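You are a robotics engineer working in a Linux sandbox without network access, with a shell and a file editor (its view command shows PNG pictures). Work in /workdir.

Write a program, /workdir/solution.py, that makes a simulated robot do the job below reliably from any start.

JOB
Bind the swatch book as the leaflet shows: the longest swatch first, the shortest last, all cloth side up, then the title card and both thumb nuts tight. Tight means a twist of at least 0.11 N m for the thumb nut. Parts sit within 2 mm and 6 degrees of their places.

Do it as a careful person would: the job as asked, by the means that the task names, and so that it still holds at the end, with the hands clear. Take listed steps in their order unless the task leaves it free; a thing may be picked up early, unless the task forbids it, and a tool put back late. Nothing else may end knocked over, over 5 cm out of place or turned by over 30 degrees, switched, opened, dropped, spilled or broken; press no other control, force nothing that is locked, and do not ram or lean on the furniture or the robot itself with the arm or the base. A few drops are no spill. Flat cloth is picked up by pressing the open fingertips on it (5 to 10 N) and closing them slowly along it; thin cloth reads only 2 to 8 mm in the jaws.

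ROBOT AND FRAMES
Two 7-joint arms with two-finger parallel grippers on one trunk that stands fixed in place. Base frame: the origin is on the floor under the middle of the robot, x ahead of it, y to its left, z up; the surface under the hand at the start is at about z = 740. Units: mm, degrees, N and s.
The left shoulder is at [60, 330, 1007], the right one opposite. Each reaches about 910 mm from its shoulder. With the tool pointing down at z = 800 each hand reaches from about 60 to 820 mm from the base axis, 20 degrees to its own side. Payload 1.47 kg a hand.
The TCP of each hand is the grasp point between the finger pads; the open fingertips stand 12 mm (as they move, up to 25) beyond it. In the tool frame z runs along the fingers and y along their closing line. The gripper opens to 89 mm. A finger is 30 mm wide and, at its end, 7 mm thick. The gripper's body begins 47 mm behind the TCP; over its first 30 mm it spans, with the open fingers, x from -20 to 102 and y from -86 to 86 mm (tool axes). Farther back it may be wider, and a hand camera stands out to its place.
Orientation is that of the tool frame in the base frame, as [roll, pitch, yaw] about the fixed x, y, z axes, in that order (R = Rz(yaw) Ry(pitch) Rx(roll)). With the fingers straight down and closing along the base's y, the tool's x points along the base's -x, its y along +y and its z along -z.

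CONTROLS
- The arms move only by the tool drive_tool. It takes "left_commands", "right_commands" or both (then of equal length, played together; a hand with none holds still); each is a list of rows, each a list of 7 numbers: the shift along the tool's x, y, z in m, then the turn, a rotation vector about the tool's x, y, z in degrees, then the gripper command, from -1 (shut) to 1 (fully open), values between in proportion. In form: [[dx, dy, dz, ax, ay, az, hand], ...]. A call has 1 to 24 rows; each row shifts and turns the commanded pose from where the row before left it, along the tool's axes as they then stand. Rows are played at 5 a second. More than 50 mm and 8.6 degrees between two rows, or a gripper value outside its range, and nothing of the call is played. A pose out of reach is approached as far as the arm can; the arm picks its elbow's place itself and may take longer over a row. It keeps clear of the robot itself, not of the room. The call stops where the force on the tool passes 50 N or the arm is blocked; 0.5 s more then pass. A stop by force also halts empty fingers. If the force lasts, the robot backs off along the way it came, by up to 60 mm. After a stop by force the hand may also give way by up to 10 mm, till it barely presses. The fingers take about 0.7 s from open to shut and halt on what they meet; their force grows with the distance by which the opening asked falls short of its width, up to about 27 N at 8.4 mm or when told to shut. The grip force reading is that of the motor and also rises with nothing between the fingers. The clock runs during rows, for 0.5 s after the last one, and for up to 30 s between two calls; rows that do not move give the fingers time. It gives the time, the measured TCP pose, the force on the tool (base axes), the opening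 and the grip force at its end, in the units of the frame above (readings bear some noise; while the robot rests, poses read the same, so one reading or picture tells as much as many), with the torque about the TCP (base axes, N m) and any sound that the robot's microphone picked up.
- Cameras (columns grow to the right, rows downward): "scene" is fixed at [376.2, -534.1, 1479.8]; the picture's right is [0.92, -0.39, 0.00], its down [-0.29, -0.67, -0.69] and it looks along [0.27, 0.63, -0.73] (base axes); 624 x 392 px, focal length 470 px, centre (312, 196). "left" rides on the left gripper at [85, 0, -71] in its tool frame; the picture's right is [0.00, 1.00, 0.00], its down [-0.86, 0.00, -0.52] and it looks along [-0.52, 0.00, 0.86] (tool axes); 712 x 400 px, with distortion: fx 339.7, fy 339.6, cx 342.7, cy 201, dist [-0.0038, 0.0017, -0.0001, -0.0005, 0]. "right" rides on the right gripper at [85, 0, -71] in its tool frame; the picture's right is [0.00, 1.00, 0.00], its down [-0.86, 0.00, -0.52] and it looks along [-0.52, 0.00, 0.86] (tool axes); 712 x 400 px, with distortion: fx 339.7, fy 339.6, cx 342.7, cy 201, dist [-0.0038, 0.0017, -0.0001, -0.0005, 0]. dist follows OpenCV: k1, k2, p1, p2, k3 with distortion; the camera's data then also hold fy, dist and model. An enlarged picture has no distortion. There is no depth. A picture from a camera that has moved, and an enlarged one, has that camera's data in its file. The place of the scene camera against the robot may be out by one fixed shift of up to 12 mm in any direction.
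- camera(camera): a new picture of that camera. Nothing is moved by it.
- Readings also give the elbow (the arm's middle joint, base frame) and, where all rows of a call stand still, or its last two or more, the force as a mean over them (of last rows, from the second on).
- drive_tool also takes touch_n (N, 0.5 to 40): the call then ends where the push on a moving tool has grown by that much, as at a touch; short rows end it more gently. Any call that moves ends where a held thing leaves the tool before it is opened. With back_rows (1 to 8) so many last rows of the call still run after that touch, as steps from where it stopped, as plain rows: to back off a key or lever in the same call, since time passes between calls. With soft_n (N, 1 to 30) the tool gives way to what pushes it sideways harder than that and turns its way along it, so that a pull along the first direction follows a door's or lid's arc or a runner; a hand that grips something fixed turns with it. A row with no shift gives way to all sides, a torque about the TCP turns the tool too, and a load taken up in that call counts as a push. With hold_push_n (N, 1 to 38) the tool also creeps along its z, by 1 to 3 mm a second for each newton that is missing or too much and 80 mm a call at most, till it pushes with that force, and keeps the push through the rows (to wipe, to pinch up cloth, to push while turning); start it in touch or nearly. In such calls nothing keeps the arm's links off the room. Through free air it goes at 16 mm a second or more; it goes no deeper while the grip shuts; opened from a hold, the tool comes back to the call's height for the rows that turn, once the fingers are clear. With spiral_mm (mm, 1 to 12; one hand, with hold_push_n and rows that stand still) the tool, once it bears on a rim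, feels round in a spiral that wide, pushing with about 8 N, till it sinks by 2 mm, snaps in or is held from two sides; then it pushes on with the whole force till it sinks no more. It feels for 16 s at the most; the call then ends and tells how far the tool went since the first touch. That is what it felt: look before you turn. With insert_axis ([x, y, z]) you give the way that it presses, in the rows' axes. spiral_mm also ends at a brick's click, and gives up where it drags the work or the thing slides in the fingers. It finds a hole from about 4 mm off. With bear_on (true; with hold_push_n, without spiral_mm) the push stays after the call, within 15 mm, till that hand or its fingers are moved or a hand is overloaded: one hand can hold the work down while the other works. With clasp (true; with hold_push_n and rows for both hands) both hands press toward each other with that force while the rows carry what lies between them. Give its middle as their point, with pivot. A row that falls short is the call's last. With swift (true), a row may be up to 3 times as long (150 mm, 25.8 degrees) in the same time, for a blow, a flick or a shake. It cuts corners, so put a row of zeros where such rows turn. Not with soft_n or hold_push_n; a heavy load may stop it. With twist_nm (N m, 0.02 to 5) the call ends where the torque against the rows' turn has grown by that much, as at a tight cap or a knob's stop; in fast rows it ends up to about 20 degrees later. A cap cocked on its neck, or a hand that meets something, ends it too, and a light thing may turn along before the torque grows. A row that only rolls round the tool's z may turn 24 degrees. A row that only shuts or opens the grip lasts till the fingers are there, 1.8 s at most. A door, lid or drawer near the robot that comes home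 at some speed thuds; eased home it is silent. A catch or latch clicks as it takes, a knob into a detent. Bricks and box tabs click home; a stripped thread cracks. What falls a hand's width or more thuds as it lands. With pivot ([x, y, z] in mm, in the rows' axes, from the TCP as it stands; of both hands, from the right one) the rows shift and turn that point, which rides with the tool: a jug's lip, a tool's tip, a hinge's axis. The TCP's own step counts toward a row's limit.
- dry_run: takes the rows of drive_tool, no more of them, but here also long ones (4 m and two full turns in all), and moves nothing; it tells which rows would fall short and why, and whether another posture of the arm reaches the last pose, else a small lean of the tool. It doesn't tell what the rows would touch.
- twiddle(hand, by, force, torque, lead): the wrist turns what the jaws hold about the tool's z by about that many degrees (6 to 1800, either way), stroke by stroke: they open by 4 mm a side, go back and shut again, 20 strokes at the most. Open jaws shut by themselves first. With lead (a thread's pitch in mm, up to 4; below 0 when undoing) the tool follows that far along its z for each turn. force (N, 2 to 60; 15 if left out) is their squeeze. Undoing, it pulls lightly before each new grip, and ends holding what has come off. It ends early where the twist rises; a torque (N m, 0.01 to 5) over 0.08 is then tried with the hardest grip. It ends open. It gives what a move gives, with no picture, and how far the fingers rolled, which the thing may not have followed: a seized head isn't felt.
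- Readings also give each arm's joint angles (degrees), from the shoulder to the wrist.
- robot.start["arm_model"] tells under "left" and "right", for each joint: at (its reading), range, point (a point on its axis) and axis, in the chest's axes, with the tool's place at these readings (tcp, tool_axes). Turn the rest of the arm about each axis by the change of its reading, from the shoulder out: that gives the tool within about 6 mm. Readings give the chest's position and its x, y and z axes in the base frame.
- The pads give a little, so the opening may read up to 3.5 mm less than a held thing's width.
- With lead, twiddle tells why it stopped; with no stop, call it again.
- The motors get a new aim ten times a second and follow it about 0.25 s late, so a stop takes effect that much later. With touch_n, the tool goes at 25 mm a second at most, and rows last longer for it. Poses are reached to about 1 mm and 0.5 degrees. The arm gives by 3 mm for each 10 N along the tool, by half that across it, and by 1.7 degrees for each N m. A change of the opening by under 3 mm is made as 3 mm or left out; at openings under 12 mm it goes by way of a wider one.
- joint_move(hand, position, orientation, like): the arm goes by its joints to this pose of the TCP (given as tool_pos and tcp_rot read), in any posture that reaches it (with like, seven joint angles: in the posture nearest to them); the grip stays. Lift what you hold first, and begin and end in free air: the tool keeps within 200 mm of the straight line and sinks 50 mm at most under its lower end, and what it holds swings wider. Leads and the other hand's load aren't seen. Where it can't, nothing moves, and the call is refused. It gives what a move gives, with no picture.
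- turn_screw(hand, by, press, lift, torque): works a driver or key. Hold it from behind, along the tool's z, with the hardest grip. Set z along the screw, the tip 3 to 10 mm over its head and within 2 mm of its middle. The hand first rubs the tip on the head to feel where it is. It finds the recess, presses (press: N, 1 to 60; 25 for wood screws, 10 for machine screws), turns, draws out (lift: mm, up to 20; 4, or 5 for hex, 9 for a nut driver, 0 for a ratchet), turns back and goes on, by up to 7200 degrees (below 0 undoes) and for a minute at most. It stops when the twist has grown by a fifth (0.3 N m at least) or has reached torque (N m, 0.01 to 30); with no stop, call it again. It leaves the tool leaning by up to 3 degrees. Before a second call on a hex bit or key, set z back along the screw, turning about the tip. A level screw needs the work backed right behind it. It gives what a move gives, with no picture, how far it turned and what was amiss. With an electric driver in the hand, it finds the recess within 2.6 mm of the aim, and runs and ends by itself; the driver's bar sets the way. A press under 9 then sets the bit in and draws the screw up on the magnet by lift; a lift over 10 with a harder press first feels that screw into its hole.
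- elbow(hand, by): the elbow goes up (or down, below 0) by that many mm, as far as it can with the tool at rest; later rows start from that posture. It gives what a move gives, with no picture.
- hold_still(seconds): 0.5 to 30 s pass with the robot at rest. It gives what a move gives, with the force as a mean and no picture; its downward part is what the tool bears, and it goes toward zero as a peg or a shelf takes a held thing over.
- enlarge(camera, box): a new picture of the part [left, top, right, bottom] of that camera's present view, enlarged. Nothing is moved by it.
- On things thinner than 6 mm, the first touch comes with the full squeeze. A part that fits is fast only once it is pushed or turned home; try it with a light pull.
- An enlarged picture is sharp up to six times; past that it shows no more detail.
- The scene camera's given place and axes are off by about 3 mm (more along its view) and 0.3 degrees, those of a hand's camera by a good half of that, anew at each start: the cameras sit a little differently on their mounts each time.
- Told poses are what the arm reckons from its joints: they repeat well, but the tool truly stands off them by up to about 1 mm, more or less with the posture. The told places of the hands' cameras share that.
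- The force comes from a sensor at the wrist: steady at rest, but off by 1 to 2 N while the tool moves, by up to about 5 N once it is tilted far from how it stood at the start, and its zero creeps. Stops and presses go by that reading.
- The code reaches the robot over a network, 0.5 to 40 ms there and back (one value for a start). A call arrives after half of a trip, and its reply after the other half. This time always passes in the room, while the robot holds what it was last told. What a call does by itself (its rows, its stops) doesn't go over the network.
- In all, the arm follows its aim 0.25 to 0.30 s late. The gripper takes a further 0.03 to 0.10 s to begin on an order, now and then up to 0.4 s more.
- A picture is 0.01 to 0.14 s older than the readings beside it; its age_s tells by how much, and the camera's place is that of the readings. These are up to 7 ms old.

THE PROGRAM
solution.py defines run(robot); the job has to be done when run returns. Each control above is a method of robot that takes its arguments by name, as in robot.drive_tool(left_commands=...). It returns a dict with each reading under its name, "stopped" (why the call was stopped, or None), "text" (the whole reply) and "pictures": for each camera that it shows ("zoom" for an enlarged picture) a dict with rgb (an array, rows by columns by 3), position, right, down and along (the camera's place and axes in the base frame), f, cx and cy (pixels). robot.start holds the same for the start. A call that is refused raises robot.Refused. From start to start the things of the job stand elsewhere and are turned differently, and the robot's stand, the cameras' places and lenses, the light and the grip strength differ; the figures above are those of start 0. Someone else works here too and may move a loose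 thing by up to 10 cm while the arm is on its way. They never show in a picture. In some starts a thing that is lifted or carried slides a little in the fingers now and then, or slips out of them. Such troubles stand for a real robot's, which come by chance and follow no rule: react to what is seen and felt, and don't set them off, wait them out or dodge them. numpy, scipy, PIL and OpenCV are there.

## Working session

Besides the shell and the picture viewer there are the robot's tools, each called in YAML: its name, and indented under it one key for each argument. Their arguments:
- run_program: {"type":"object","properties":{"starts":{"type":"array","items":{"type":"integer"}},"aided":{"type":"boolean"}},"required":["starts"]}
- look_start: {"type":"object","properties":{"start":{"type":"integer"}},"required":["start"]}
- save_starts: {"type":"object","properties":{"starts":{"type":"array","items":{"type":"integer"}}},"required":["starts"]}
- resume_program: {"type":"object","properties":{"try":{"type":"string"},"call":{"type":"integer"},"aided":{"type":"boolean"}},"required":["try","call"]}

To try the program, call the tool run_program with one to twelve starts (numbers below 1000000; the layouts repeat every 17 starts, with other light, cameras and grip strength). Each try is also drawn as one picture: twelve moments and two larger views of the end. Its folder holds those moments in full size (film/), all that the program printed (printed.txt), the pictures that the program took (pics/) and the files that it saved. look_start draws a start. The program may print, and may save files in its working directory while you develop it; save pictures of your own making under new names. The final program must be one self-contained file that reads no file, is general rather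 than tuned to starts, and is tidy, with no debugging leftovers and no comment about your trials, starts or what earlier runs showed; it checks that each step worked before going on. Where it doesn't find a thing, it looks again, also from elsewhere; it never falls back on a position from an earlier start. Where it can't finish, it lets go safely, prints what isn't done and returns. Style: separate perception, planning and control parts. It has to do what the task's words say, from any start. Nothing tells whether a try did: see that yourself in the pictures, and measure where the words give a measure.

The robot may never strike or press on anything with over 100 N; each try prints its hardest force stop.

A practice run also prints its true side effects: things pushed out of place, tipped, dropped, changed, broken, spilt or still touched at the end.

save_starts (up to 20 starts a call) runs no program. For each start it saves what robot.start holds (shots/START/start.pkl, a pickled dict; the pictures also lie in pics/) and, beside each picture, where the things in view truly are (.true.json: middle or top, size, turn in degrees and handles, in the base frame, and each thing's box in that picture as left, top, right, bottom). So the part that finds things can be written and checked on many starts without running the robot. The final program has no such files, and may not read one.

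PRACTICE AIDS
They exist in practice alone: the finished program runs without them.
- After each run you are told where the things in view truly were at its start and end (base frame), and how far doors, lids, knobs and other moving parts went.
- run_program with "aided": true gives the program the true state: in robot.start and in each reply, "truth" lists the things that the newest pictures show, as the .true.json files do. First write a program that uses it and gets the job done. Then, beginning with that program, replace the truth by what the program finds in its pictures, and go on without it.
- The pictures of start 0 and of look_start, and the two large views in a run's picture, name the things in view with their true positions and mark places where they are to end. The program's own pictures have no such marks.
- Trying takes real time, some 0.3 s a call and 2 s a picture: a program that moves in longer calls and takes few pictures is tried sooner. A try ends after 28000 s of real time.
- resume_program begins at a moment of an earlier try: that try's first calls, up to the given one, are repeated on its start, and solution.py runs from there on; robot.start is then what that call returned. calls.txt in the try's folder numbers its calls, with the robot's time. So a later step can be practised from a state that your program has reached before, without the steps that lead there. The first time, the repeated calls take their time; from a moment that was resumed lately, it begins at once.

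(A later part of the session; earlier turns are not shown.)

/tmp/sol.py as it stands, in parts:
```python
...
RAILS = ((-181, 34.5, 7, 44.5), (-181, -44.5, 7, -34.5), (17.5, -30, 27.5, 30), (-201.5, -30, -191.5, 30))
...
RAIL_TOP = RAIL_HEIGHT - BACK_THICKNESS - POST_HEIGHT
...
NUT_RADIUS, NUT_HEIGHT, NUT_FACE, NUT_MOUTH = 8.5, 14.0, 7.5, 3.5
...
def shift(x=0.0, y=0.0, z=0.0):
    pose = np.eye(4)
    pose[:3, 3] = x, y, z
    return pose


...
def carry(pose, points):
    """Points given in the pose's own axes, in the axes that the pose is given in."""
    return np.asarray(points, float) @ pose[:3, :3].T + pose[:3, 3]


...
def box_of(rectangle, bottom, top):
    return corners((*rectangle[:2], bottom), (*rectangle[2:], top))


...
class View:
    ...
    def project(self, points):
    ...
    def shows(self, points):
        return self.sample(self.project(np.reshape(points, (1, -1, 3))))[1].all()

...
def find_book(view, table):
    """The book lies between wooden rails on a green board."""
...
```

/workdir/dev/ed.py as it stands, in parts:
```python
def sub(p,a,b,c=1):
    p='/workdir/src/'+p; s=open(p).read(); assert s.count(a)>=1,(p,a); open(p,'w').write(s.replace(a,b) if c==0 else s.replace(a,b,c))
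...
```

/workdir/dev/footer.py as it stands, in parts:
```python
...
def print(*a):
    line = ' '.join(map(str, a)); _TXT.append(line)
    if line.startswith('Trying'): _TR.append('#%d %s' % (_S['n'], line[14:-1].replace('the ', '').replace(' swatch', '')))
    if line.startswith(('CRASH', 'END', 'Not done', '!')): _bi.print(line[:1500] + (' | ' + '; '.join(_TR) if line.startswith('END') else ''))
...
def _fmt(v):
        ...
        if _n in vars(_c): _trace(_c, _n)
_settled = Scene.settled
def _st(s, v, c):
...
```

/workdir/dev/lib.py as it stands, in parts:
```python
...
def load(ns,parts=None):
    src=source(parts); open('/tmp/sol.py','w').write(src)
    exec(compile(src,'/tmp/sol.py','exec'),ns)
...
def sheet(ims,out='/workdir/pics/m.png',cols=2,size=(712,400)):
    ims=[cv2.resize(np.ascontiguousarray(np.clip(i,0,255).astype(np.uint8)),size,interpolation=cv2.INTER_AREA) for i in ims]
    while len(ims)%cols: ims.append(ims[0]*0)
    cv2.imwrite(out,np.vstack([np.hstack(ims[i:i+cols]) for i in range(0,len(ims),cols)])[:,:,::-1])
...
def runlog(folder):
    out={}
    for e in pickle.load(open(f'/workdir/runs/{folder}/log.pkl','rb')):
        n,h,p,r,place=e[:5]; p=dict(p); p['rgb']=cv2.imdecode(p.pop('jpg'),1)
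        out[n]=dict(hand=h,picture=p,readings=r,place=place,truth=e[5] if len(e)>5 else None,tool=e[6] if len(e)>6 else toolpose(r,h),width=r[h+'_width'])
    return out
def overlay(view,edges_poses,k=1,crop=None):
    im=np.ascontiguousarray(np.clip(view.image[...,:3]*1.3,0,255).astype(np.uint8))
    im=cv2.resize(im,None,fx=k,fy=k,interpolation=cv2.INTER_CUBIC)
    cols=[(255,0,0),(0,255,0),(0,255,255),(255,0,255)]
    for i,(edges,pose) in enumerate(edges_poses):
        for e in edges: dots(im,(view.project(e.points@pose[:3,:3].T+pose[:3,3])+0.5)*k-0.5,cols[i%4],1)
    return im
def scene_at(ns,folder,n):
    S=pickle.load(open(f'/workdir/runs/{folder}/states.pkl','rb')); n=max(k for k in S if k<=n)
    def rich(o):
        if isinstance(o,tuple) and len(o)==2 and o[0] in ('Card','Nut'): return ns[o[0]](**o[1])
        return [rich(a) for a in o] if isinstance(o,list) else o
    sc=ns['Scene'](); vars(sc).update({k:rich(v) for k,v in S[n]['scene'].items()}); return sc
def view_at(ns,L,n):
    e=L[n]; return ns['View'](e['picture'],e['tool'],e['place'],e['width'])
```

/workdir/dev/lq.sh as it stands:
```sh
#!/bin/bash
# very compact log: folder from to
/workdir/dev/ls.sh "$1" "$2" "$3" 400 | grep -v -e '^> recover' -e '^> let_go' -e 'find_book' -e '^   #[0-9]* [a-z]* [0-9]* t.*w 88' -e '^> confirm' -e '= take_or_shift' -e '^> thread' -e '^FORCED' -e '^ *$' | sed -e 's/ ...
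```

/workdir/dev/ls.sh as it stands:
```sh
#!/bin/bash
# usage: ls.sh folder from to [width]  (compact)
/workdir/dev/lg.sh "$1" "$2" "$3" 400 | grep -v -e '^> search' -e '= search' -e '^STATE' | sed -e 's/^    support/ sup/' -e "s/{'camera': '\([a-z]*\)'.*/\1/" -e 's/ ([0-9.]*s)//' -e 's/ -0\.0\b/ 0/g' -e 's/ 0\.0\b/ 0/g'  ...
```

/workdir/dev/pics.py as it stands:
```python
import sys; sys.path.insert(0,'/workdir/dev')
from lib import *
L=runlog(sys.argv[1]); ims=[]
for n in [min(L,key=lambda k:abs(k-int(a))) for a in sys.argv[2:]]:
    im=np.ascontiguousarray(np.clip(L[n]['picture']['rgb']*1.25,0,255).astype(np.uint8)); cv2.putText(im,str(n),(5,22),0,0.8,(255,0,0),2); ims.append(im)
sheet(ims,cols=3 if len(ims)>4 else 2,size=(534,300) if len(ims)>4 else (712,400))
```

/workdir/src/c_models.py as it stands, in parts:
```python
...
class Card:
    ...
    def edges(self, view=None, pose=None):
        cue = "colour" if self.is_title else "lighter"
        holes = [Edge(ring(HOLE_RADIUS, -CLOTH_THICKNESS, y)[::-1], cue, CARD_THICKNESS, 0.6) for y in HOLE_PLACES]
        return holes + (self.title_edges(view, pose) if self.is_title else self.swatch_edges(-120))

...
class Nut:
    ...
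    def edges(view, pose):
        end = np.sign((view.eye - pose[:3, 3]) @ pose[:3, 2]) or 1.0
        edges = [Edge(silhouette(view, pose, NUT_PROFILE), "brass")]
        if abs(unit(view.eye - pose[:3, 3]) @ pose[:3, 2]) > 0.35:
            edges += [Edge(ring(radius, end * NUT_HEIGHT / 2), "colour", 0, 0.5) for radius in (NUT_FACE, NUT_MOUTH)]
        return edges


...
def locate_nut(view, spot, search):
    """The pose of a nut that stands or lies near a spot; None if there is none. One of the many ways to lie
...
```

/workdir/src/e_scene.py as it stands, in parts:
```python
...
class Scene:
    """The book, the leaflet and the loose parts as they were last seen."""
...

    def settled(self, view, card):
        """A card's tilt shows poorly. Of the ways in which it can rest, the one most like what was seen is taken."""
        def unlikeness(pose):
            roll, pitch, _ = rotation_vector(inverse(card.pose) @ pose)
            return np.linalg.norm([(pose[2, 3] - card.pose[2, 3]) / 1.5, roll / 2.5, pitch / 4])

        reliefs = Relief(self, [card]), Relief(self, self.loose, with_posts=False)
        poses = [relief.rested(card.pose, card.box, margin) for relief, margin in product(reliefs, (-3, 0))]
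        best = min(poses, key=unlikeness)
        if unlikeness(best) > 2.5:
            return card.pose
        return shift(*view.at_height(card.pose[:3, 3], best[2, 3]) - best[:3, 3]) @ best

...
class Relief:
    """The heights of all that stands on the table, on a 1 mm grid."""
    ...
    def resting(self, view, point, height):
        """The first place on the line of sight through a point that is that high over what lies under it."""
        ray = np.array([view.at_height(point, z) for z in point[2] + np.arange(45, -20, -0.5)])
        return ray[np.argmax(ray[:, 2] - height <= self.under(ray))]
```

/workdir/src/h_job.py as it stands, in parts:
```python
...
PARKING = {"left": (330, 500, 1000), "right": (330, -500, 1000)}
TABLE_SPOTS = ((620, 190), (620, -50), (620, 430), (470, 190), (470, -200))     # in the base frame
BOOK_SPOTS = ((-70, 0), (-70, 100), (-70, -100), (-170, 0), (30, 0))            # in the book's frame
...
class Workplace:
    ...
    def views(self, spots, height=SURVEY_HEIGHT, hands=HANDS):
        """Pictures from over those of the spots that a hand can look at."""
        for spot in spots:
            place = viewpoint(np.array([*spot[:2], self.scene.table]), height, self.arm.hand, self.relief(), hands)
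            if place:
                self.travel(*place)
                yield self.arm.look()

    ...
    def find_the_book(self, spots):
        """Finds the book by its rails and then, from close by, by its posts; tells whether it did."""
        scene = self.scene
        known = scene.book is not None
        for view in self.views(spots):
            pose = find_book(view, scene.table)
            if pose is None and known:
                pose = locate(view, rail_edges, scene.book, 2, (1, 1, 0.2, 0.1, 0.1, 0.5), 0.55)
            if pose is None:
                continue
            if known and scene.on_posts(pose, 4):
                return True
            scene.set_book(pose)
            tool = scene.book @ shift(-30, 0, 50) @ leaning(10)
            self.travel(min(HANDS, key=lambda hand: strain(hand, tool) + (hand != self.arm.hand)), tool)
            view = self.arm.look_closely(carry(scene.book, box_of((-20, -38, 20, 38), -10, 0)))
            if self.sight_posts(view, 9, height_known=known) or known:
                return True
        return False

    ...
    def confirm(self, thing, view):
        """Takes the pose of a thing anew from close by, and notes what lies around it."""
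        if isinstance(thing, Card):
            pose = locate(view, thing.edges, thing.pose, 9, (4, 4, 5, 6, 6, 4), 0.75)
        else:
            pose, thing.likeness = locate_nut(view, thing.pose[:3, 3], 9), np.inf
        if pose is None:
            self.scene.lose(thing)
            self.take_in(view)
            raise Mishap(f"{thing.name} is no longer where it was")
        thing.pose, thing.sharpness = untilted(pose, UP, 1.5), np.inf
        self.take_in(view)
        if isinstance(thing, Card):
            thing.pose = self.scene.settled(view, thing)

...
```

```bash
cd /workdir && cut -c1-220 runs/023_start26/log.txt | head -70; python dev/pics.py 023_start26 6 8 10 12 14 16
```

```text
   #1 drive_tool right 7 t2.0 [445.8, -123.9, 1000.0] [180.0, 0.1, 29.4] F [0.1, 0.2, 0.0] w 88.9 q6 [67.9, -1.0]  
   #2 drive_tool right 12 t5.0 [330.8, -500.6, 999.7] [-180.0, -0.2, 0.1] F [0.1, 0.5, -0.1] w 88.9 q6 [74.1, -14.3]  
   #3 drive_tool left 7 t6.9 [448.8, 224.7, 1065.5] [-180.0, 0.1, -28.2] F [0.0, 0.0, -0.4] w 88.9 q6 [79.1, -7.3]  
   #4 drive_tool left 10 t9.5 [331.3, 501.0, 999.9] [-180.0, -0.1, -0.1] F [0.2, -0.3, -0.1] w 88.9 q6 [77.3, -7.7]  
> survey 
   #5 drive_tool left 13 t13.5 [595.8, 189.8, 955.0] [179.9, -19.7, 0.0] F [0.1, 0.0, 0.0] w 88.9 q6 [36.4, 19.7]  
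   #6 camera {'camera': 'left'}
  = locate <736.57 234.96 790.50|0.0 0.0 0.0> 5 [5, 5, 0.20, 0.10, 0.10, 3] 0.75 -> <737.06 234.62 790.44|-0.0 -0.0 -0.1> (0.0s)
    support 0.83
  = find_book 740.00 -> <737.06 234.62 790.44|-0.0 -0.0 -0.1> (0.4s)
   #7 drive_tool left 5 t15.7 [707.6, 234.6, 841.1] [-179.9, -10.2, -0.1] F [0.3, -0.3, -0.1] w 88.9 q6 [44.3, 0.1]  
   #8 enlarge {'camera': 'left', 'box': [245, 119, 441, 229]}
  = locate <737.06 234.62 790.44|0.0 0.0 -0.1> 9 [3, 3, 3, 0.01, 0.01, 2] 0.50 -> None (0.2s)
    support 0.10
   #9 drive_tool left 10 t18.5 [596.3, -50.1, 954.7] [180.0, -20.3, 0.0] F [0.1, -0.1, 0.1] w 88.9 q6 [48.0, 39.1]  
   #10 camera {'camera': 'left'}
  = locate <751.72 -149.46 790.50|0.0 0.0 0.0> 5 [5, 5, 0.20, 0.10, 0.10, 3] 0.75 -> None (0.0s)
    support 0.39
  = find_book 740.00 -> None (0.4s)
   #11 drive_tool left 15 t23.4 [599.6, 429.2, 955.0] [-179.8, -19.9, -0.1] F [0.1, -0.3, 0.0] w 88.9 q6 [35.8, -19.4]  
   #12 camera {'camera': 'left'}
  = locate <752.79 158.59 790.50|0.0 0.0 0.0> 5 [5, 5, 0.20, 0.10, 0.10, 3] 0.75 -> None (0.0s)
    support 0.60
  = locate <752.79 311.59 790.50|0.0 0.0 -3.0> 5 [5, 5, 0.20, 0.10, 0.10, 3] 0.75 -> None (0.0s)
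    support 0.49
  = find_book 740.00 -> None (0.4s)
   #13 drive_tool left 9 t26.3 [446.4, 191.4, 955.0] [179.9, -19.9, 0.0] F [0.1, -0.1, 0.1] w 88.9 q6 [38.5, 37.0]  
   #14 camera {'camera': 'left'}
  = find_book 740.00 -> None (0.4s)
   #15 drive_tool left 12 t29.8 [447.1, -201.1, 955.9] [179.9, -19.9, -0.1] F [0.0, 0.3, 0.3] w 88.9 q6 [59.3, 69.4]  
   #16 camera {'camera': 'left'}
  = locate <575.11 -463.49 790.50|0.0 0.0 0.0> 5 [5, 5, 0.20, 0.10, 0.10, 3] 0.75 -> None (0.0s)
    support 0.12
  = find_book 740.00 -> None (0.4s)
   #17 drive_tool left 21 t35.0 [328.4, 499.8, 999.9] [-179.7, -0.3, 0.1] F [0.1, 0.1, 0.0] w 88.9 q6 [79.0, -4.5]  
Not done, because the book's back and its posts were not found. Left to do: bind the 198 mm swatch, bind the 182 mm swatch, bind the 166 mm swatch, bind the 150 mm swatch, bind the 134 mm swatch, bind the 118 mm swatch, 
```

View /workdir/pics/m.png

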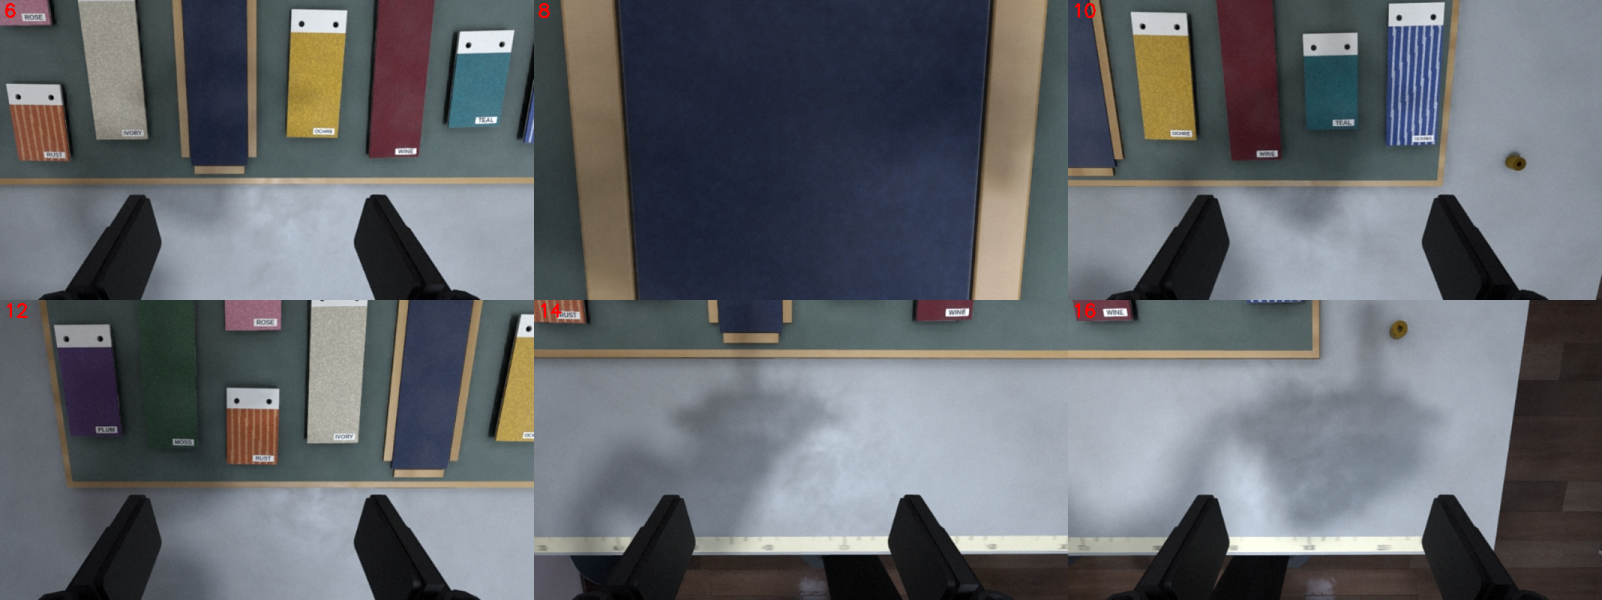

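```bash
cd /workdir && dev/lq.sh 023_start29 192 300 190; python dev/pics.py 023_start29 199 200 209 234 284 297
```

```text
#192 R feel6 [728.4 -140.2 778.8] [-179.9 -15.0 -0.1] F [0.0 0 0.4] w 30.7  
#193 R 2 [728.3 -140.0 779.0] [179.6 -15.2 0] F [-0.1 0.2 0.7] w 16.7  
> put_down <654.0 -15.3 755.7|0.0 0 0.1>
#194 R 7 [655.2 -15.7 793.9] [-179.8 -15.1 0.2] F [0.1 0 -0.1] w 16.7  
#195 R feel3 [655.2 -15.3 778.9] [-179.8 -15.1 0.2] F [0.2 0 1.1] w 16.7  
#196 R 2 [655.1 -15.4 777.9] [-179.8 -15.1 0.2] F [0.1 0.1 0.6] w 30.7  
#197 R 2 [655.4 -15.8 817.8] [-179.8 -15.1 0.2] F [0.1 0 0.3] w 30.7  
> take Nut(
#200 pic   = locate_nut 9 -> None
Trying again: a thumb nut is no longer where it was.
#202 pic   = loc 5 -> <665.8 135.2 790.2|0.0 0 0.1> sup 0.94
> close -18.00
> take Nut(
#204 pic   = locate_nut 9 -> <615.3 -53.6 752.9|0.2 -0.2 0>
> pick_up Nut(<615.3 -53.6 752.9|-0.0 0 0> Linf) Grip(left tool<615.3 -53.6 775.1|180.0 0 0> d10.0 o31 c0.0 goal<663.9 116.6 797.2|0.0 0 0.1>)
#205 L 3 [615.7 -53.5 787.7] [-180.0 -0.1 0.1] F [-0.5 0.2 -0.2] w 30.7  
#206 L feel6 [615.4 -53.6 775.3] [-180.0 -0.1 0.1] F [-0.4 0.3 0] w 30.7  
#207 L 2 [615.7 -53.5 775.7] [179.8 0.3 0.1] F [0.1 0.2 0.4] w 16.7  
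> set_on_post Nut(<615.3 -53.6 752.9|-0.0 0 0> Linf) -18.00
#208 L 8 [640.0 116.4 829.2] [-179.7 -0.2 -0.1] F [-0.4 0.4 -0.3] w 16.7  
#209 pic   = loc 5 -> <635.6 116.4 809.5|0.2 0.1 -0.1> sup 0.50
Trying again: a thumb nut sits askew in the jaws.
> put_down <614.1 -65.4 755.7|0.0 0 -44.9>
#210 L 9 [623.8 -23.4 797.7] [-179.7 -0.1 -34.0] F [-0.3 0 0.1] w 0 STOP row 6 (left hand): the held thing left the tool
#211 L 2 [624.0 -23.2 797.3] [-179.8 0 -34.0] F [-0.1 0.3 -0.3] w 30.7  
#212 L 2 [623.3 -23.4 837.8] [-179.8 -0.1 -34.0] F [-0.3 0.4 -0.3] w 30.7  
#214 pic   = loc 5 -> <665.7 135.5 790.1|-0.0 0 0.1> sup 0.94
> close -18.00
#216 pic > take Nut(
#218 pic   = locate_nut 9 -> <623.2 55.8 755.1|177.2 89.6 -78.6>
> pick_up Nut(<623.2 55.8 755.1|177.2 89.6 -78.6> Linf) Grip(left tool<625.7 46.1 773.8|180.0 0 -75.8> d14.9 o27 c2.6 goal<654.0 -15.3 758.7|0.0 28.0 -89.9>)
#219 L 3 [625.8 46.9 791.6] [-179.8 0.2 -75.6] F [-0.1 0.5 0] w 27.3  
#220 L feel6 [625.8 45.9 773.6] [-179.9 0.1 -75.6] F [-0.3 0.6 2.5] w 27.6  
#221 L 2 [624.6 44.8 773.8] [179.8 0.1 -76.1] F [-3.7 0.2 4.9] w 15.5  
#222 L 2 [624.9 46.3 778.4] [179.8 0.2 -75.9] F [-2.4 0.5 -1.6] w 15.5  
#223 L 2 [626.0 45.7 787.8] [180.0 0.1 -75.9] F [0.1 0.2 -0.4] w 15.5  
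> put_down <654.0 -15.3 758.7|0.0 28.0 -89.9>
#224 L 11 [654.1 -3.8 791.3] [180.0 -62.2 -89.8] F [-0.4 0.8 -0.1] w 15.5  
#225 L feel3 [654.3 -4.2 788.9] [-180.0 -62.0 -89.7] F [-0.7 -0.2 0.7] w 15.5 STOP row 3 
#226 L 2 [653.9 -3.5 789.1] [180.0 -61.9 -89.7] F [-0.3 0.2 0.5] w 26.7  
#227 L 2 [653.6 -3.9 829.3] [180.0 -62.0 -89.7] F [-0.5 0.8 0] w 26.7  
> take Nut(
#229 pic   = locate_nut 9 -> <659.2 -8.3 754.1|-0.1 -0.1 0>
> pick_up Nut(<659.2 -8.3 754.1|0.0 0 0> Linf) Grip(left tool<659.2 -8.3 776.2|180.0 0 20.0> d10.0 o31 c0.7 goal<663.9 116.6 797.2|0.0 0 0.1>)
#230 L 3 [659.5 -8.6 789.6] [180.0 -0.4 19.7] F [0.0 0.1 -0.2] w 30.7  
#231 L feel6 [659.1 -7.9 776.2] [179.9 0.1 20.2] F [0.0 0.3 -0.5] w 30.7  
#232 L 2 [659.2 -7.9 776.3] [179.9 0.1 20.2] F [0.1 0.2 -0.4] w 16.7  
> set_on_post Nut(<659.2 -8.3 754.1|0.0 0 0> Linf) -18.00
#233 L 7 [640.1 116.7 828.3] [-180.0 0.2 0] F [0.0 0.1 -0.4] w 16.7  
#234 pic   = loc 5 -> <636.1 116.6 808.7|0.1 2.3 0> sup 0.56
Trying again: a thumb nut sits askew in the jaws.
> put_down <614.1 -40.4 755.7|0.0 0 -44.9>
#235 L 9 [617.1 -43.8 789.5] [-179.9 0.1 -44.8] F [-0.1 0 -0.3] w 16.7  
#236 L feel3 [617.1 -43.3 776.4] [-179.9 0.1 -44.8] F [0.0 0.3 0] w 16.7 STOP row 8 
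#237 L 2 [617.1 -43.3 776.4] [-179.9 0.1 -44.8] F [-0.1 0.3 -0.2] w 30.7  
#238 L 2 [617.0 -43.5 816.9] [-179.9 0.1 -44.8] F [-0.1 0.4 -0.3] w 30.7  
#240 pic   = loc 5 -> <665.6 135.5 790.2|-0.0 0 0.1> sup 0.94
> close -18.00
> take Nut(
#242 pic   = locate_nut 9 -> <618.1 -39.9 753.6|-3.8 89.9 101.7>
> pick_up Nut(<618.1 -39.9 753.6|-3.8 89.9 101.7> Linf) Grip(left tool<620.8 -49.5 773.8|-180.0 0 -74.5> d13.4 o31 c2.9 goal<654.0 -15.3 758.7|0.0 28.0 -89.9>)
#244 L 3 [620.5 -50.1 790.7] [179.9 0.2 -74.9] F [0.1 0.4 -0.3] w 31.6  
#245 L 2 [621.0 -48.7 790.6] [179.9 0.2 -74.4] F [-0.1 0.4 -0.2] w 31.6  
#246 L feel6 [621.2 -49.7 773.5] [180.0 -0.2 -74.4] F [-0.6 1.3 2.2] w 31.6  
#247 L 2 [621.4 -50.1 773.8] [180.0 -0.2 -74.4] F [-1.2 1.1 3.6] w 16.1  
#248 L 2 [621.1 -50.4 779.4] [180.0 -0.2 -74.4] F [-0.1 0.4 -0.6] w 16.1  
> put_down <654.0 -15.3 758.7|0.0 28.0 -89.9>
#249 L 11 [654.1 -2.0 792.0] [-180.0 -62.3 -89.9] F [-0.4 0.8 -0.4] w 16.1  
#250 L feel3 [654.2 -2.7 789.8] [-179.9 -61.9 -90.0] F [-0.7 0.5 -0.2] w 16.1 STOP row 4 
#251 L 2 [653.7 -1.8 789.8] [-179.8 -61.8 -90.1] F [-0.4 0.1 0.3] w 30.7  
#252 L 2 [654.0 -2.0 829.6] [-179.9 -61.9 -90.0] F [-0.6 0.8 -0.4] w 30.7  
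> take Nut(
#254 pic   = locate_nut 9 -> <655.1 -7.1 756.4|173.4 89.6 -95.1>
> pick_up Nut(<655.1 -7.1 756.4|173.4 89.6 -95.1> Linf) Grip(left tool<655.4 -17.1 774.0|-180.0 0 -88.5> d16.0 o31 c0.9 goal<654.0 -15.3 758.7|0.0 28.0 -89.9>)
#256 L 3 [654.9 -17.5 792.7] [179.9 0 -88.6] F [0.1 0.5 -0.2] w 31.3  
#257 L feel6 [655.7 -17.1 773.7] [-180.0 -0.1 -88.6] F [-0.3 0.4 -0.4] w 31.3  
#258 L 2 [655.7 -17.1 773.8] [-180.0 -0.1 -88.6] F [-0.2 0.3 -0.2] w 15.5  
> put_down <654.0 -15.3 758.7|0.0 28.0 -89.9>
#259 L 11 [653.9 -4.9 789.8] [-179.9 -62.2 -89.9] F [-0.7 0.9 -0.6] w 15.5  
#260 L feel3 [653.9 -5.3 789.3] [180.0 -62.2 -89.9] F [-0.5 0.9 -0.6] w 15.5 STOP row 3 
#261 L 2 [653.9 -5.3 789.3] [-179.9 -62.2 -89.9] F [-0.5 1.0 -0.3] w 30.7  
#262 L 2 [653.9 -4.7 829.4] [180.0 -62.2 -89.8] F [-0.7 0.8 -0.2] w 30.7  
> take Nut(
#264 pic   = locate_nut 9 -> <655.0 -10.5 758.0|0.1 0.1 0>
> pick_up Nut(<655.0 -10.5 758.0|-0.0 0 0> Linf) Grip(left tool<655.0 -10.5 780.1|180.0 0 20.0> d10.0 o31 c0.5 goal<663.9 116.6 797.2|0.0 0 0.1>)
#265 L 3 [654.7 -10.3 793.4] [-180.0 0.2 20.1] F [0.3 0.4 -0.5] w 30.7  
#266 L feel6 [655.0 -10.3 780.8] [-180.0 0.1 20.1] F [-0.2 0.5 -0.3] w 30.7  
#267 L 2 [655.0 -10.3 780.7] [-180.0 0.1 19.6] F [-0.1 0.6 -0.3] w 16.7  
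> set_on_post Nut(<655.0 -10.5 758.0|-0.0 0 0> Linf) -18.00
#268 L 7 [640.0 116.1 829.0] [-179.9 0.3 0.4] F [-0.2 0.5 -0.5] w 16.7  
#269 pic   = loc 5 -> <639.2 116.0 804.3|0.1 0.6 0.4> sup 0.85
  = loc 4 -> <663.8 135.1 790.2|-0.0 0 0.1> sup 0.86
#270 L 3 [664.1 117.5 824.7] [-180.0 -0.5 -0.2] F [-0.1 0.3 -0.6] w 16.7  
#271 L feel3 [664.5 116.5 819.2] [179.9 0 0.3] F [-0.1 0.1 -0.1] w 16.1 STOP row 9 
#272 twiddle L {'hand': 'left' 'by': 1800 'lead': 0.8 'torque': 0.15} [663.2 117.1 817.9] [-179.9 0.4 169.7] F [-0.2 0.2 -0.3] w 24.8  ['fingers rolled: 1090.0' 'strokes: 7']
#273 twiddle L {'hand': 'left' 'by': 1800 'lead': 0.8 'torque': 0.15} [663.4 116.0 816.2] [179.9 -0.9 -140.0] F [0.0 -0.1 -0.2] w 24.8 the twist at the wrist rose to the torque asked for ['f
#274 L 2 [663.2 116.2 846.4] [179.9 -0.9 -140.1] F [-0.3 0 -0.1] w 24.8  
#275 L 6 [663.2 116.2 846.4] [179.0 0.5 -29.7] F [-0.2 -0.6 -0.5] w 24.8  
> sight_nut -18.00
#277 pic   = loc 4 -> <663.7 116.2 789.8|0.4 0.4 0.1> sup 0.96
  = sight_nut  -> <663.7 116.2 789.8|0.4 0.4 0.1>
> close 18.00
> take Nut(
#279 pic   = locate_nut 9 -> <461.6 -177.1 752.9|0.0 0 0>
> pick_up Nut(<461.6 -177.1 752.9|-0.0 0 0> Linf) Grip(left tool<461.6 -177.1 775.1|180.0 0 0> d10.0 o31 c0.0 goal<663.8 153.1 797.2|0.0 0 0.1>)
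#280 L 3 [461.4 -176.8 788.6] [-179.8 0.2 0.3] F [0.0 0 -0.3] w 30.7  
#281 L feel6 [462.1 -177.6 775.3] [179.7 0 -0.2] F [-0.2 0 -0.2] w 30.7  
#282 L 2 [462.1 -177.6 775.3] [179.7 0 -0.2] F [-0.4 -0.2 -0.2] w 16.7  
> set_on_post Nut(<461.6 -177.1 752.9|-0.0 0 0> Linf) 18.00
#283 L 14 [640.0 153.6 829.3] [180.0 -0.1 0.3] F [-0.1 0 -0.6] w 16.4  
#284 pic   = loc 5 -> <636.2 153.5 810.1|0.1 0.3 0.3> sup 0.48
Trying again: a thumb nut sits askew in the jaws.
> put_down <474.2 -165.0 755.7|0.0 0 -44.9>
#285 L 13 [475.3 -167.7 789.1] [180.0 -0.1 -45.1] F [-0.4 0 -0.2] w 16.4  
#286 L feel3 [476.1 -167.6 775.0] [180.0 -0.1 -45.1] F [-0.5 0.1 1.4] w 16.4  
#287 L 2 [477.2 -167.0 774.0] [180.0 -0.1 -45.1] F [-0.2 -0.1 -0.1] w 30.4  
#288 L 2 [476.8 -167.4 814.4] [180.0 -0.1 -45.1] F [-0.2 -0.2 -0.3] w 30.4  
#290 pic   = loc 5 -> <664.9 135.1 790.0|-0.0 -0.1 0> sup 0.94
> close 18.00
> take Nut(
#292 pic   = locate_nut 9 -> <477.5 -164.0 753.6|0.0 -0.1 0>
> pick_up Nut(<477.5 -164.0 753.6|-0.0 0 0> Linf) Grip(left tool<477.5 -164.0 775.7|180.0 0 0> d10.0 o31 c0.0 goal<663.8 153.1 797.2|0.0 0 0.1>)
#293 L 3 [477.0 -163.7 788.9] [179.9 -0.1 0] F [-0.3 0 -0.5] w 30.7  
#294 L feel6 [478.0 -164.7 775.7] [-179.7 0.1 -0.1] F [-0.2 -0.1 -0.2] w 30.7  
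#295 L 2 [478.0 -164.7 775.7] [-179.8 0.1 -0.1] F [-0.2 -0.3 -0.3] w 16.4  
> set_on_post Nut(<477.5 -164.0 753.6|-0.0 0 0> Linf) 18.00
#296 L 13 [639.6 153.8 828.1] [179.8 -0.2 0] F [-0.4 -0.1 -0.5] w 16.4  
#297 pic   = loc 5 -> <635.4 153.7 808.1|-0.2 0 0> sup 0.55
Trying again: a thumb nut sits askew in the jaws.
> put_down <474.2 -165.0 755.7|0.0 0 -44.9>
#298 L 13 [477.9 -168.8 789.7] [179.7 -0.2 -44.7] F [-0.3 -0.2 -0.1] w 15.5  
#299 L feel3 [477.7 -168.7 788.5] [179.7 -0.1 -44.7] F [-0.3 -0.2 -0.1] w 0 STOP row 1 (left hand): the held thing left the tool
#300 L 2 [477.8 -168.8 788.5] [179.7 -0.2 -44.7] F [-0.2 -0.2 -0.1] w 30.7  
```

View /workdir/pics/m.png

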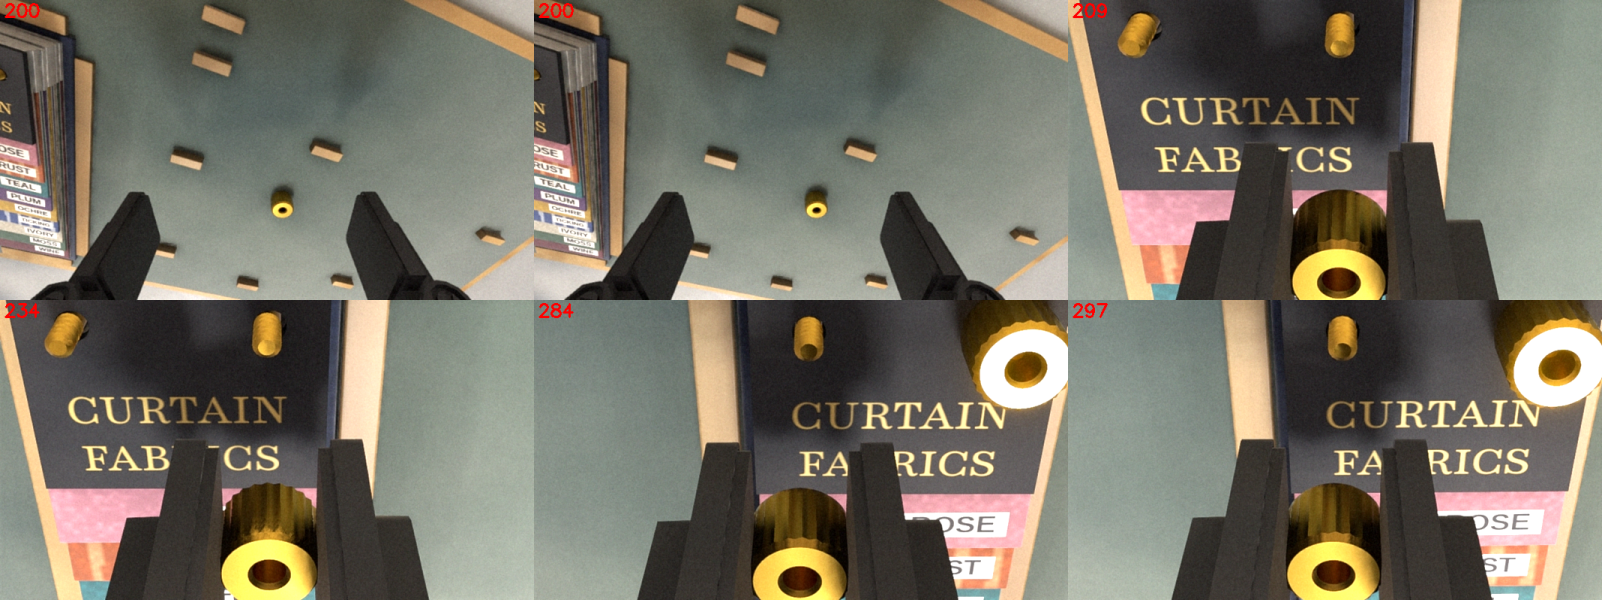

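```bash
cd /workdir && python - <<'E'
import sys; sys.path.insert(0,'dev')
from ed import *
sub('e_scene.py','''    def settled(self, view, card):
''','''    def settled_nut(self, view, nut):
        """A nut's distance shows poorly. It rests on what lies under it."""
        middle, height = nut.pose[:3, 3], NUT_HEIGHT / 2 if nut.upright else NUT_RADIUS
        return shift(*Relief(self, self.nuts, with_posts=False).resting(view, middle, height) - middle) @ nut.pose

    def settled_card(self, view, card):
''')
sub('e_scene.py','np.arange(45, -20, -0.5)','np.arange(45, -20, -0.2)')
sub('h_job.py','''        if isinstance(thing, Card):
            thing.pose = self.scene.settled(view, thing)
''','''        thing.pose = (self.scene.settled_card if isinstance(thing, Card) else self.scene.settled_nut)(view, thing)
''')
sub('h_job.py','''            pose = find_book(view, scene.table)
            if pose is None and known:
''','''            pose = find_book(view, scene.table)
            if pose is not None and not view.shows(carry(pose, box_of(RAILS[2], RAIL_TOP, RAIL_TOP) + (25, 0, 0))):
                pose = find_book(next(self.views([carry(pose, (-40, 0, 0))]), view), scene.table)
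            if pose is None and known:
''')
sub('h_job.py','''TABLE_SPOTS = ((620, 190), (620, -50), (620, 430), (470, 190), (470, -200))     # in the base frame''',
'''TABLE_SPOTS = ((650, 190), (650, -50), (650, 430), (760, 190), (470, 190), (470, -200))     # in the base frame''')
E
sed -i 's/Scene.settled/Scene.settled_card/' dev/footer.py; cat >> dev/footer.py <<'E'
_settled_nut = Scene.settled_nut
def _stn(s, v, c):
    r = _settled_nut(s, v, c); print('  = settled', _fmt(r)); return r
Scene.settled_nut = _stn
E
grep -n "settled" dev/*.py | grep -v footer; cat > /tmp/t.py <<'E'
import sys,re,glob,os; sys.path.insert(0,'/workdir/dev')
from lib import *; load(globals(),'abcdef')
for f,n,spot in (('023_start29',279,(461.6,-177.1,755.7)),('023_start29',292,(474,-165,755.7)),('023_start29',204,(615.3,-53.6,755.7))):
    L=runlog(f); sc=scene_at(globals(),f,n); v=view_at(globals(),L,n); p=locate_nut(v,np.array(spot),9); print(p[:3,3],sc.settled_nut(v,Nut(p))[:3,3])
for f in ('023_start25','023_start26','023_start29','023_start31'):
    L=runlog(f); v=view_at(globals(),L,6); pose=find_book(v,740.); print(f,pose[:3,3],v.shows(carry(pose, box_of(RAILS[2], RAIL_TOP, RAIL_TOP) + (25, 0, 0))))
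E
python /tmp/t.py; grep -c . runs/023_start2[59]/log.txt; for s in 25 31; do dev/lq.sh 023_start$s 150 260 190 | grep -e locate_nut -e 'pick_up Nut' -e '= loc 5' -e twiddle; done
```

```text
[ 462.51 -177.19  754.65] [ 463.06 -177.2   755.65]
[ 477.5  -164.06  753.52] [ 478.61 -164.11  755.52]
[616.36 -53.67 755.04] [616.68 -53.67 755.64]
023_start25 [666.07 183.81 790.66] True
runs/023_start25/log.txt:618
runs/023_start29/log.txt:995
  = loc 5 -> <664.9 185.6 790.4|-0.0 0 0.3> sup 0.95
#180 pic   = locate_nut 9 -> <568.8 -293.8 746.8|0.0 0.1 0>
> pick_up Nut(<568.8 -293.8 746.8|-0.0 0 0> Linf) Grip(right tool<568.8 -293.8 767.9|180.0 0 0> d11.0 o31 c0.8 goal<476.9 -215.3 755.9|0.0 0 0.3>)
#190 pic   = locate_nut 9 -> <478.3 -216.1 755.1|-0.1 -0.3 0>
> pick_up Nut(<478.3 -216.1 755.1|0.0 0 0> Linf) Grip(left tool<478.3 -216.1 777.3|180.0 0 -40.0> d10.0 o31 c0.7 goal<665.0 167.6 797.4|0.0 0 0.3>)
#195 pic   = loc 5 -> <641.2 168.3 804.6|-0.6 0.7 0.2> sup 0.88
#199 twiddle L {'hand': 'left' 'by': 1800 'lead': 0.8 'torque': 0.15} [664.6 168.0 813.1] [-180.0 -0.2 169.7] F [0.2 0.2 0.1] w 26.0  ['fingers rolled: 1090.0' 'strokes: 7']
#200 twiddle L {'hand': 'left' 'by': 1800 'lead': 0.8 'torque': 0.15} [664.0 168.2 809.6] [-179.8 0.1 169.2] F [0.1 0.4 0.1] w 26.0  ['fingers rolled: 1080.0' 'strokes: 7']
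#201 twiddle L {'hand': 'left' 'by': 1800 'lead': 0.8 'torque': 0.15} [663.7 168.4 809.3] [179.9 0.1 -21.6] F [0.1 0.2 0.2] w 24.9 the twist at the wrist rose to the torque asked for ['finge
#207 pic   = locate_nut 9 -> <476.4 -285.8 746.9|-0.0 0.1 0>
> pick_up Nut(<476.4 -285.8 746.9|0.0 0 0> Linf) Grip(left tool<477.4 -287.5 770.0|180.0 -15.0 -60.0> d12.0 o31 c1.2 goal<417.1 -265.9 746.9|0.0 0 -44.7>)
#217 pic   = locate_nut 9 -> <416.7 -265.2 747.0|-0.1 -0.3 0>
> pick_up Nut(<416.7 -265.2 747.0|0.0 0 0> Linf) Grip(left tool<416.7 -265.2 769.1|180.0 0 0> d10.0 o31 c1.2 goal<664.7 203.3 797.4|0.0 0 0.3>)
#223 pic   = loc 5 -> <640.5 204.2 805.4|-0.2 0.3 0.5> sup 0.79
#228 twiddle L {'hand': 'left' 'by': 1800 'lead': 0.8 'torque': 0.15} [664.4 204.1 814.3] [-179.3 0.4 169.3] F [0.3 0.5 0] w 24.9  ['fingers rolled: 1090.0' 'strokes: 7']
#229 twiddle L {'hand': 'left' 'by': 1800 'lead': 0.8 'torque': 0.15} [664.6 204.9 810.5] [-179.8 -0.8 -143.3] F [0.1 0.4 -0.2] w 24.9 the twist at the wrist rose to the torque asked for ['f
#238 twiddle L {'hand': 'left' 'by': 1800 'lead': 0.8 'torque': 0.15} [664.9 167.3 811.9] [-180.0 -0.1 -28.6] F [0.2 0.6 0.2] w 26.0 the twist at the wrist rose to the torque asked for ['fin
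  = loc 5 -> <713.5 283.2 790.1|-0.0 0 -0.2> sup 0.91
  = loc 5 -> <713.9 283.3 790.1|-0.0 0 -0.2> sup 0.95
#183 pic   = locate_nut 9 -> <796.2 -46.6 755.1|0.0 0.2 0>
> pick_up Nut(<796.2 -46.6 755.1|-0.0 0 0> Linf) Grip(right tool<794.3 -47.3 779.3|180.0 -25.0 20.0> d12.0 o31 c2.9 goal<683.2 58.4 755.6|0.0 0 -0.2>)
#193 pic   = locate_nut 9 -> <685.7 56.4 753.9|0.0 -0.1 0>
> pick_up Nut(<685.7 56.4 753.9|-0.0 0 0> Linf) Grip(left tool<685.7 56.4 776.1|180.0 0 20.0> d10.0 o31 c0.2 goal<713.8 265.3 797.1|0.0 0 -0.2>)
#199 pic   = loc 5 -> <687.6 265.7 808.2|0.1 0.2 0.1> sup 0.62
#203 twiddle L {'hand': 'left' 'by': 1800 'lead': 0.8 'torque': 0.15} [713.2 266.5 813.3] [-179.1 0 -170.9] F [0.0 0 0.8] w 24.8  ['fingers rolled: 1070.0' 'strokes: 7']
#204 twiddle L {'hand': 'left' 'by': 1800 'lead': 0.8 'torque': 0.15} [712.5 265.7 812.7] [-179.5 -0.5 -135.5] F [0.8 -0.1 0.6] w 25.3 the twist at the wrist rose to the torque asked for ['f
#211 pic   = locate_nut 9 -> <649.9 -173.1 746.1|0.3 0 0>
> pick_up Nut(<649.9 -173.1 746.1|-0.0 0 0> Linf) Grip(right tool<649.9 -173.1 767.2|180.0 0 70.0> d11.0 o31 c0.6 goal<602.8 -91.5 755.6|0.0 0 -0.2>)
#222 pic   = locate_nut 9 -> <602.6 -92.4 755.7|0.0 -0.1 0>
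> pick_up Nut(<602.6 -92.4 755.7|-0.0 0 0> Linf) Grip(left tool<602.6 -92.4 777.8|180.0 0 20.0> d10.0 o31 c0.7 goal<713.9 301.1 797.1|0.0 0 -0.2>)
#227 pic   = loc 5 -> <690.0 301.0 805.3|-0.5 0.1 -0.4> sup 0.82
#231 twiddle L {'hand': 'left' 'by': 1800 'lead': 0.8 'torque': 0.15} [713.3 302.5 815.8] [-179.0 0.1 179.6] F [0.0 0.2 0] w 25.3  ['fingers rolled: 1080.0' 'strokes: 7']
#232 twiddle L {'hand': 'left' 'by': 1800 'lead': 0.8 'torque': 0.15} [713.4 302.9 813.9] [-179.6 -1.3 -137.7] F [-0.2 0.1 0.2] w 25.3 the twist at the wrist rose to the torque asked for ['f
#242 twiddle L {'hand': 'left' 'by': 1800 'lead': 0.8 'torque': 0.15} [713.2 266.3 810.5] [-179.9 -0.3 -6.4] F [-0.1 0.3 0.3] w 24.8 the twist at the wrist rose to the torque asked for ['finTraceback (most recent call last):
  File "/tmp/t.py", line 6, in <module>
    L=runlog(f); v=view_at(globals(),L,6); pose=find_book(v,740.); print(f,pose[:3,3],v.shows(carry(pose, box_of(RAILS[2], RAIL_TOP, RAIL_TOP) + (25, 0, 0))))
                                                                           ~~~~^^^^^^
TypeError: 'NoneType' object is not subscriptable
```

```bash
cd /workdir && cat > /tmp/t.py <<'E'
import sys,re,glob,os; sys.path.insert(0,'/workdir/dev')
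from lib import *; load(globals(),'abcdef')
ims=[]
for f,n,spot,true in (('023_start29',279,(461.6,-177.1,755.7),(458,-178,756)),('023_start29',292,(474,-165,755.7),None),('023_start29',204,(615.3,-53.6,755.7),None),('023_start29',264,(655,-10,755.7),None),('023_start31',193,(683.2,58.4,755.7),None),('020_start3',216,(730.78,-138.91,756.6),(730,-141,756))):
    L=runlog(f); v=view_at(globals(),L,n); p=locate_nut(v,np.array(spot),9); print(p[:3,3],L[n]['place'])
    ep=[(Nut.edges(v,p),p)]+([(Nut.edges(v,shift(*true)),shift(*true))] if true else [])
    k=8; im=overlay(v,ep,k); c=(v.project(p[:3,3])*k).astype(int); ims.append(im[c[1]-240:c[1]+240,c[0]-240:c[0]+240])
sheet(ims,cols=3,size=(480,480))
E
python /tmp/t.py
```

```text
[ 462.51 -177.19  754.65] [ 85.35   1.86 -72.1 ]
[ 477.5  -164.06  753.52] [ 85.35   1.86 -72.1 ]
[616.36 -53.67 755.04] [ 85.35   1.86 -72.1 ]Traceback (most recent call last):
  File "/tmp/t.py", line 5, in <module>
    L=runlog(f); v=view_at(globals(),L,n); p=locate_nut(v,np.array(spot),9); print(p[:3,3],L[n]['place'])
                                                                                   ~^^^^^^
TypeError: 'NoneType' object is not subscriptable
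```

View /workdir/pics/m.png

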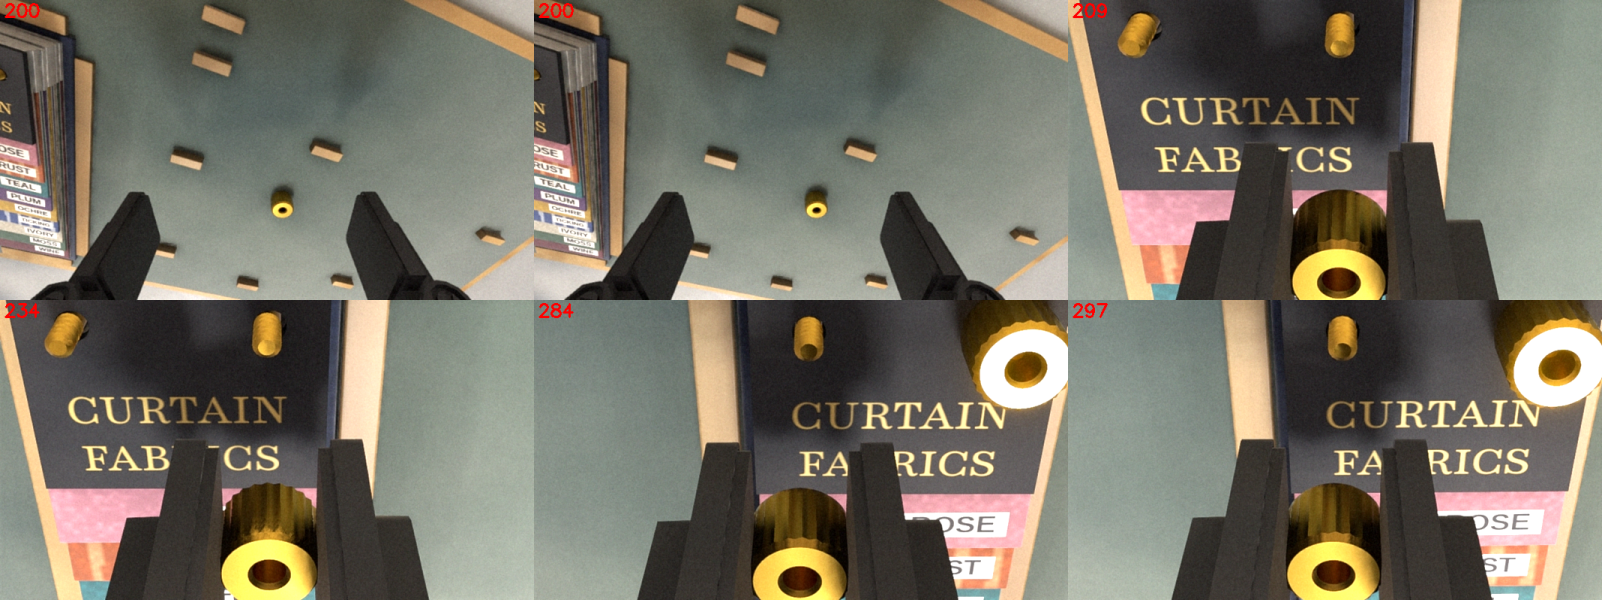

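```bash
cd /workdir && sed -i 's/p=locate_nut(v,np.array(spot),9); print/p=locate_nut(v,np.array(spot),9); p=shift(*spot) if p is None else p; print/' /tmp/t.py && python /tmp/t.py
```

```text
[ 462.51 -177.19  754.65] [ 85.35   1.86 -72.1 ]
[ 477.5  -164.06  753.52] [ 85.35   1.86 -72.1 ]
[616.36 -53.67 755.04] [ 85.35   1.86 -72.1 ]
[655.  -10.  755.7] [ 85.35   1.86 -72.1 ]
[685.72  56.47 754.  ] [ 85.99   1.1  -69.77]
[ 729.92 -138.57  756.48] [ 85.    0.  -70.5]
```

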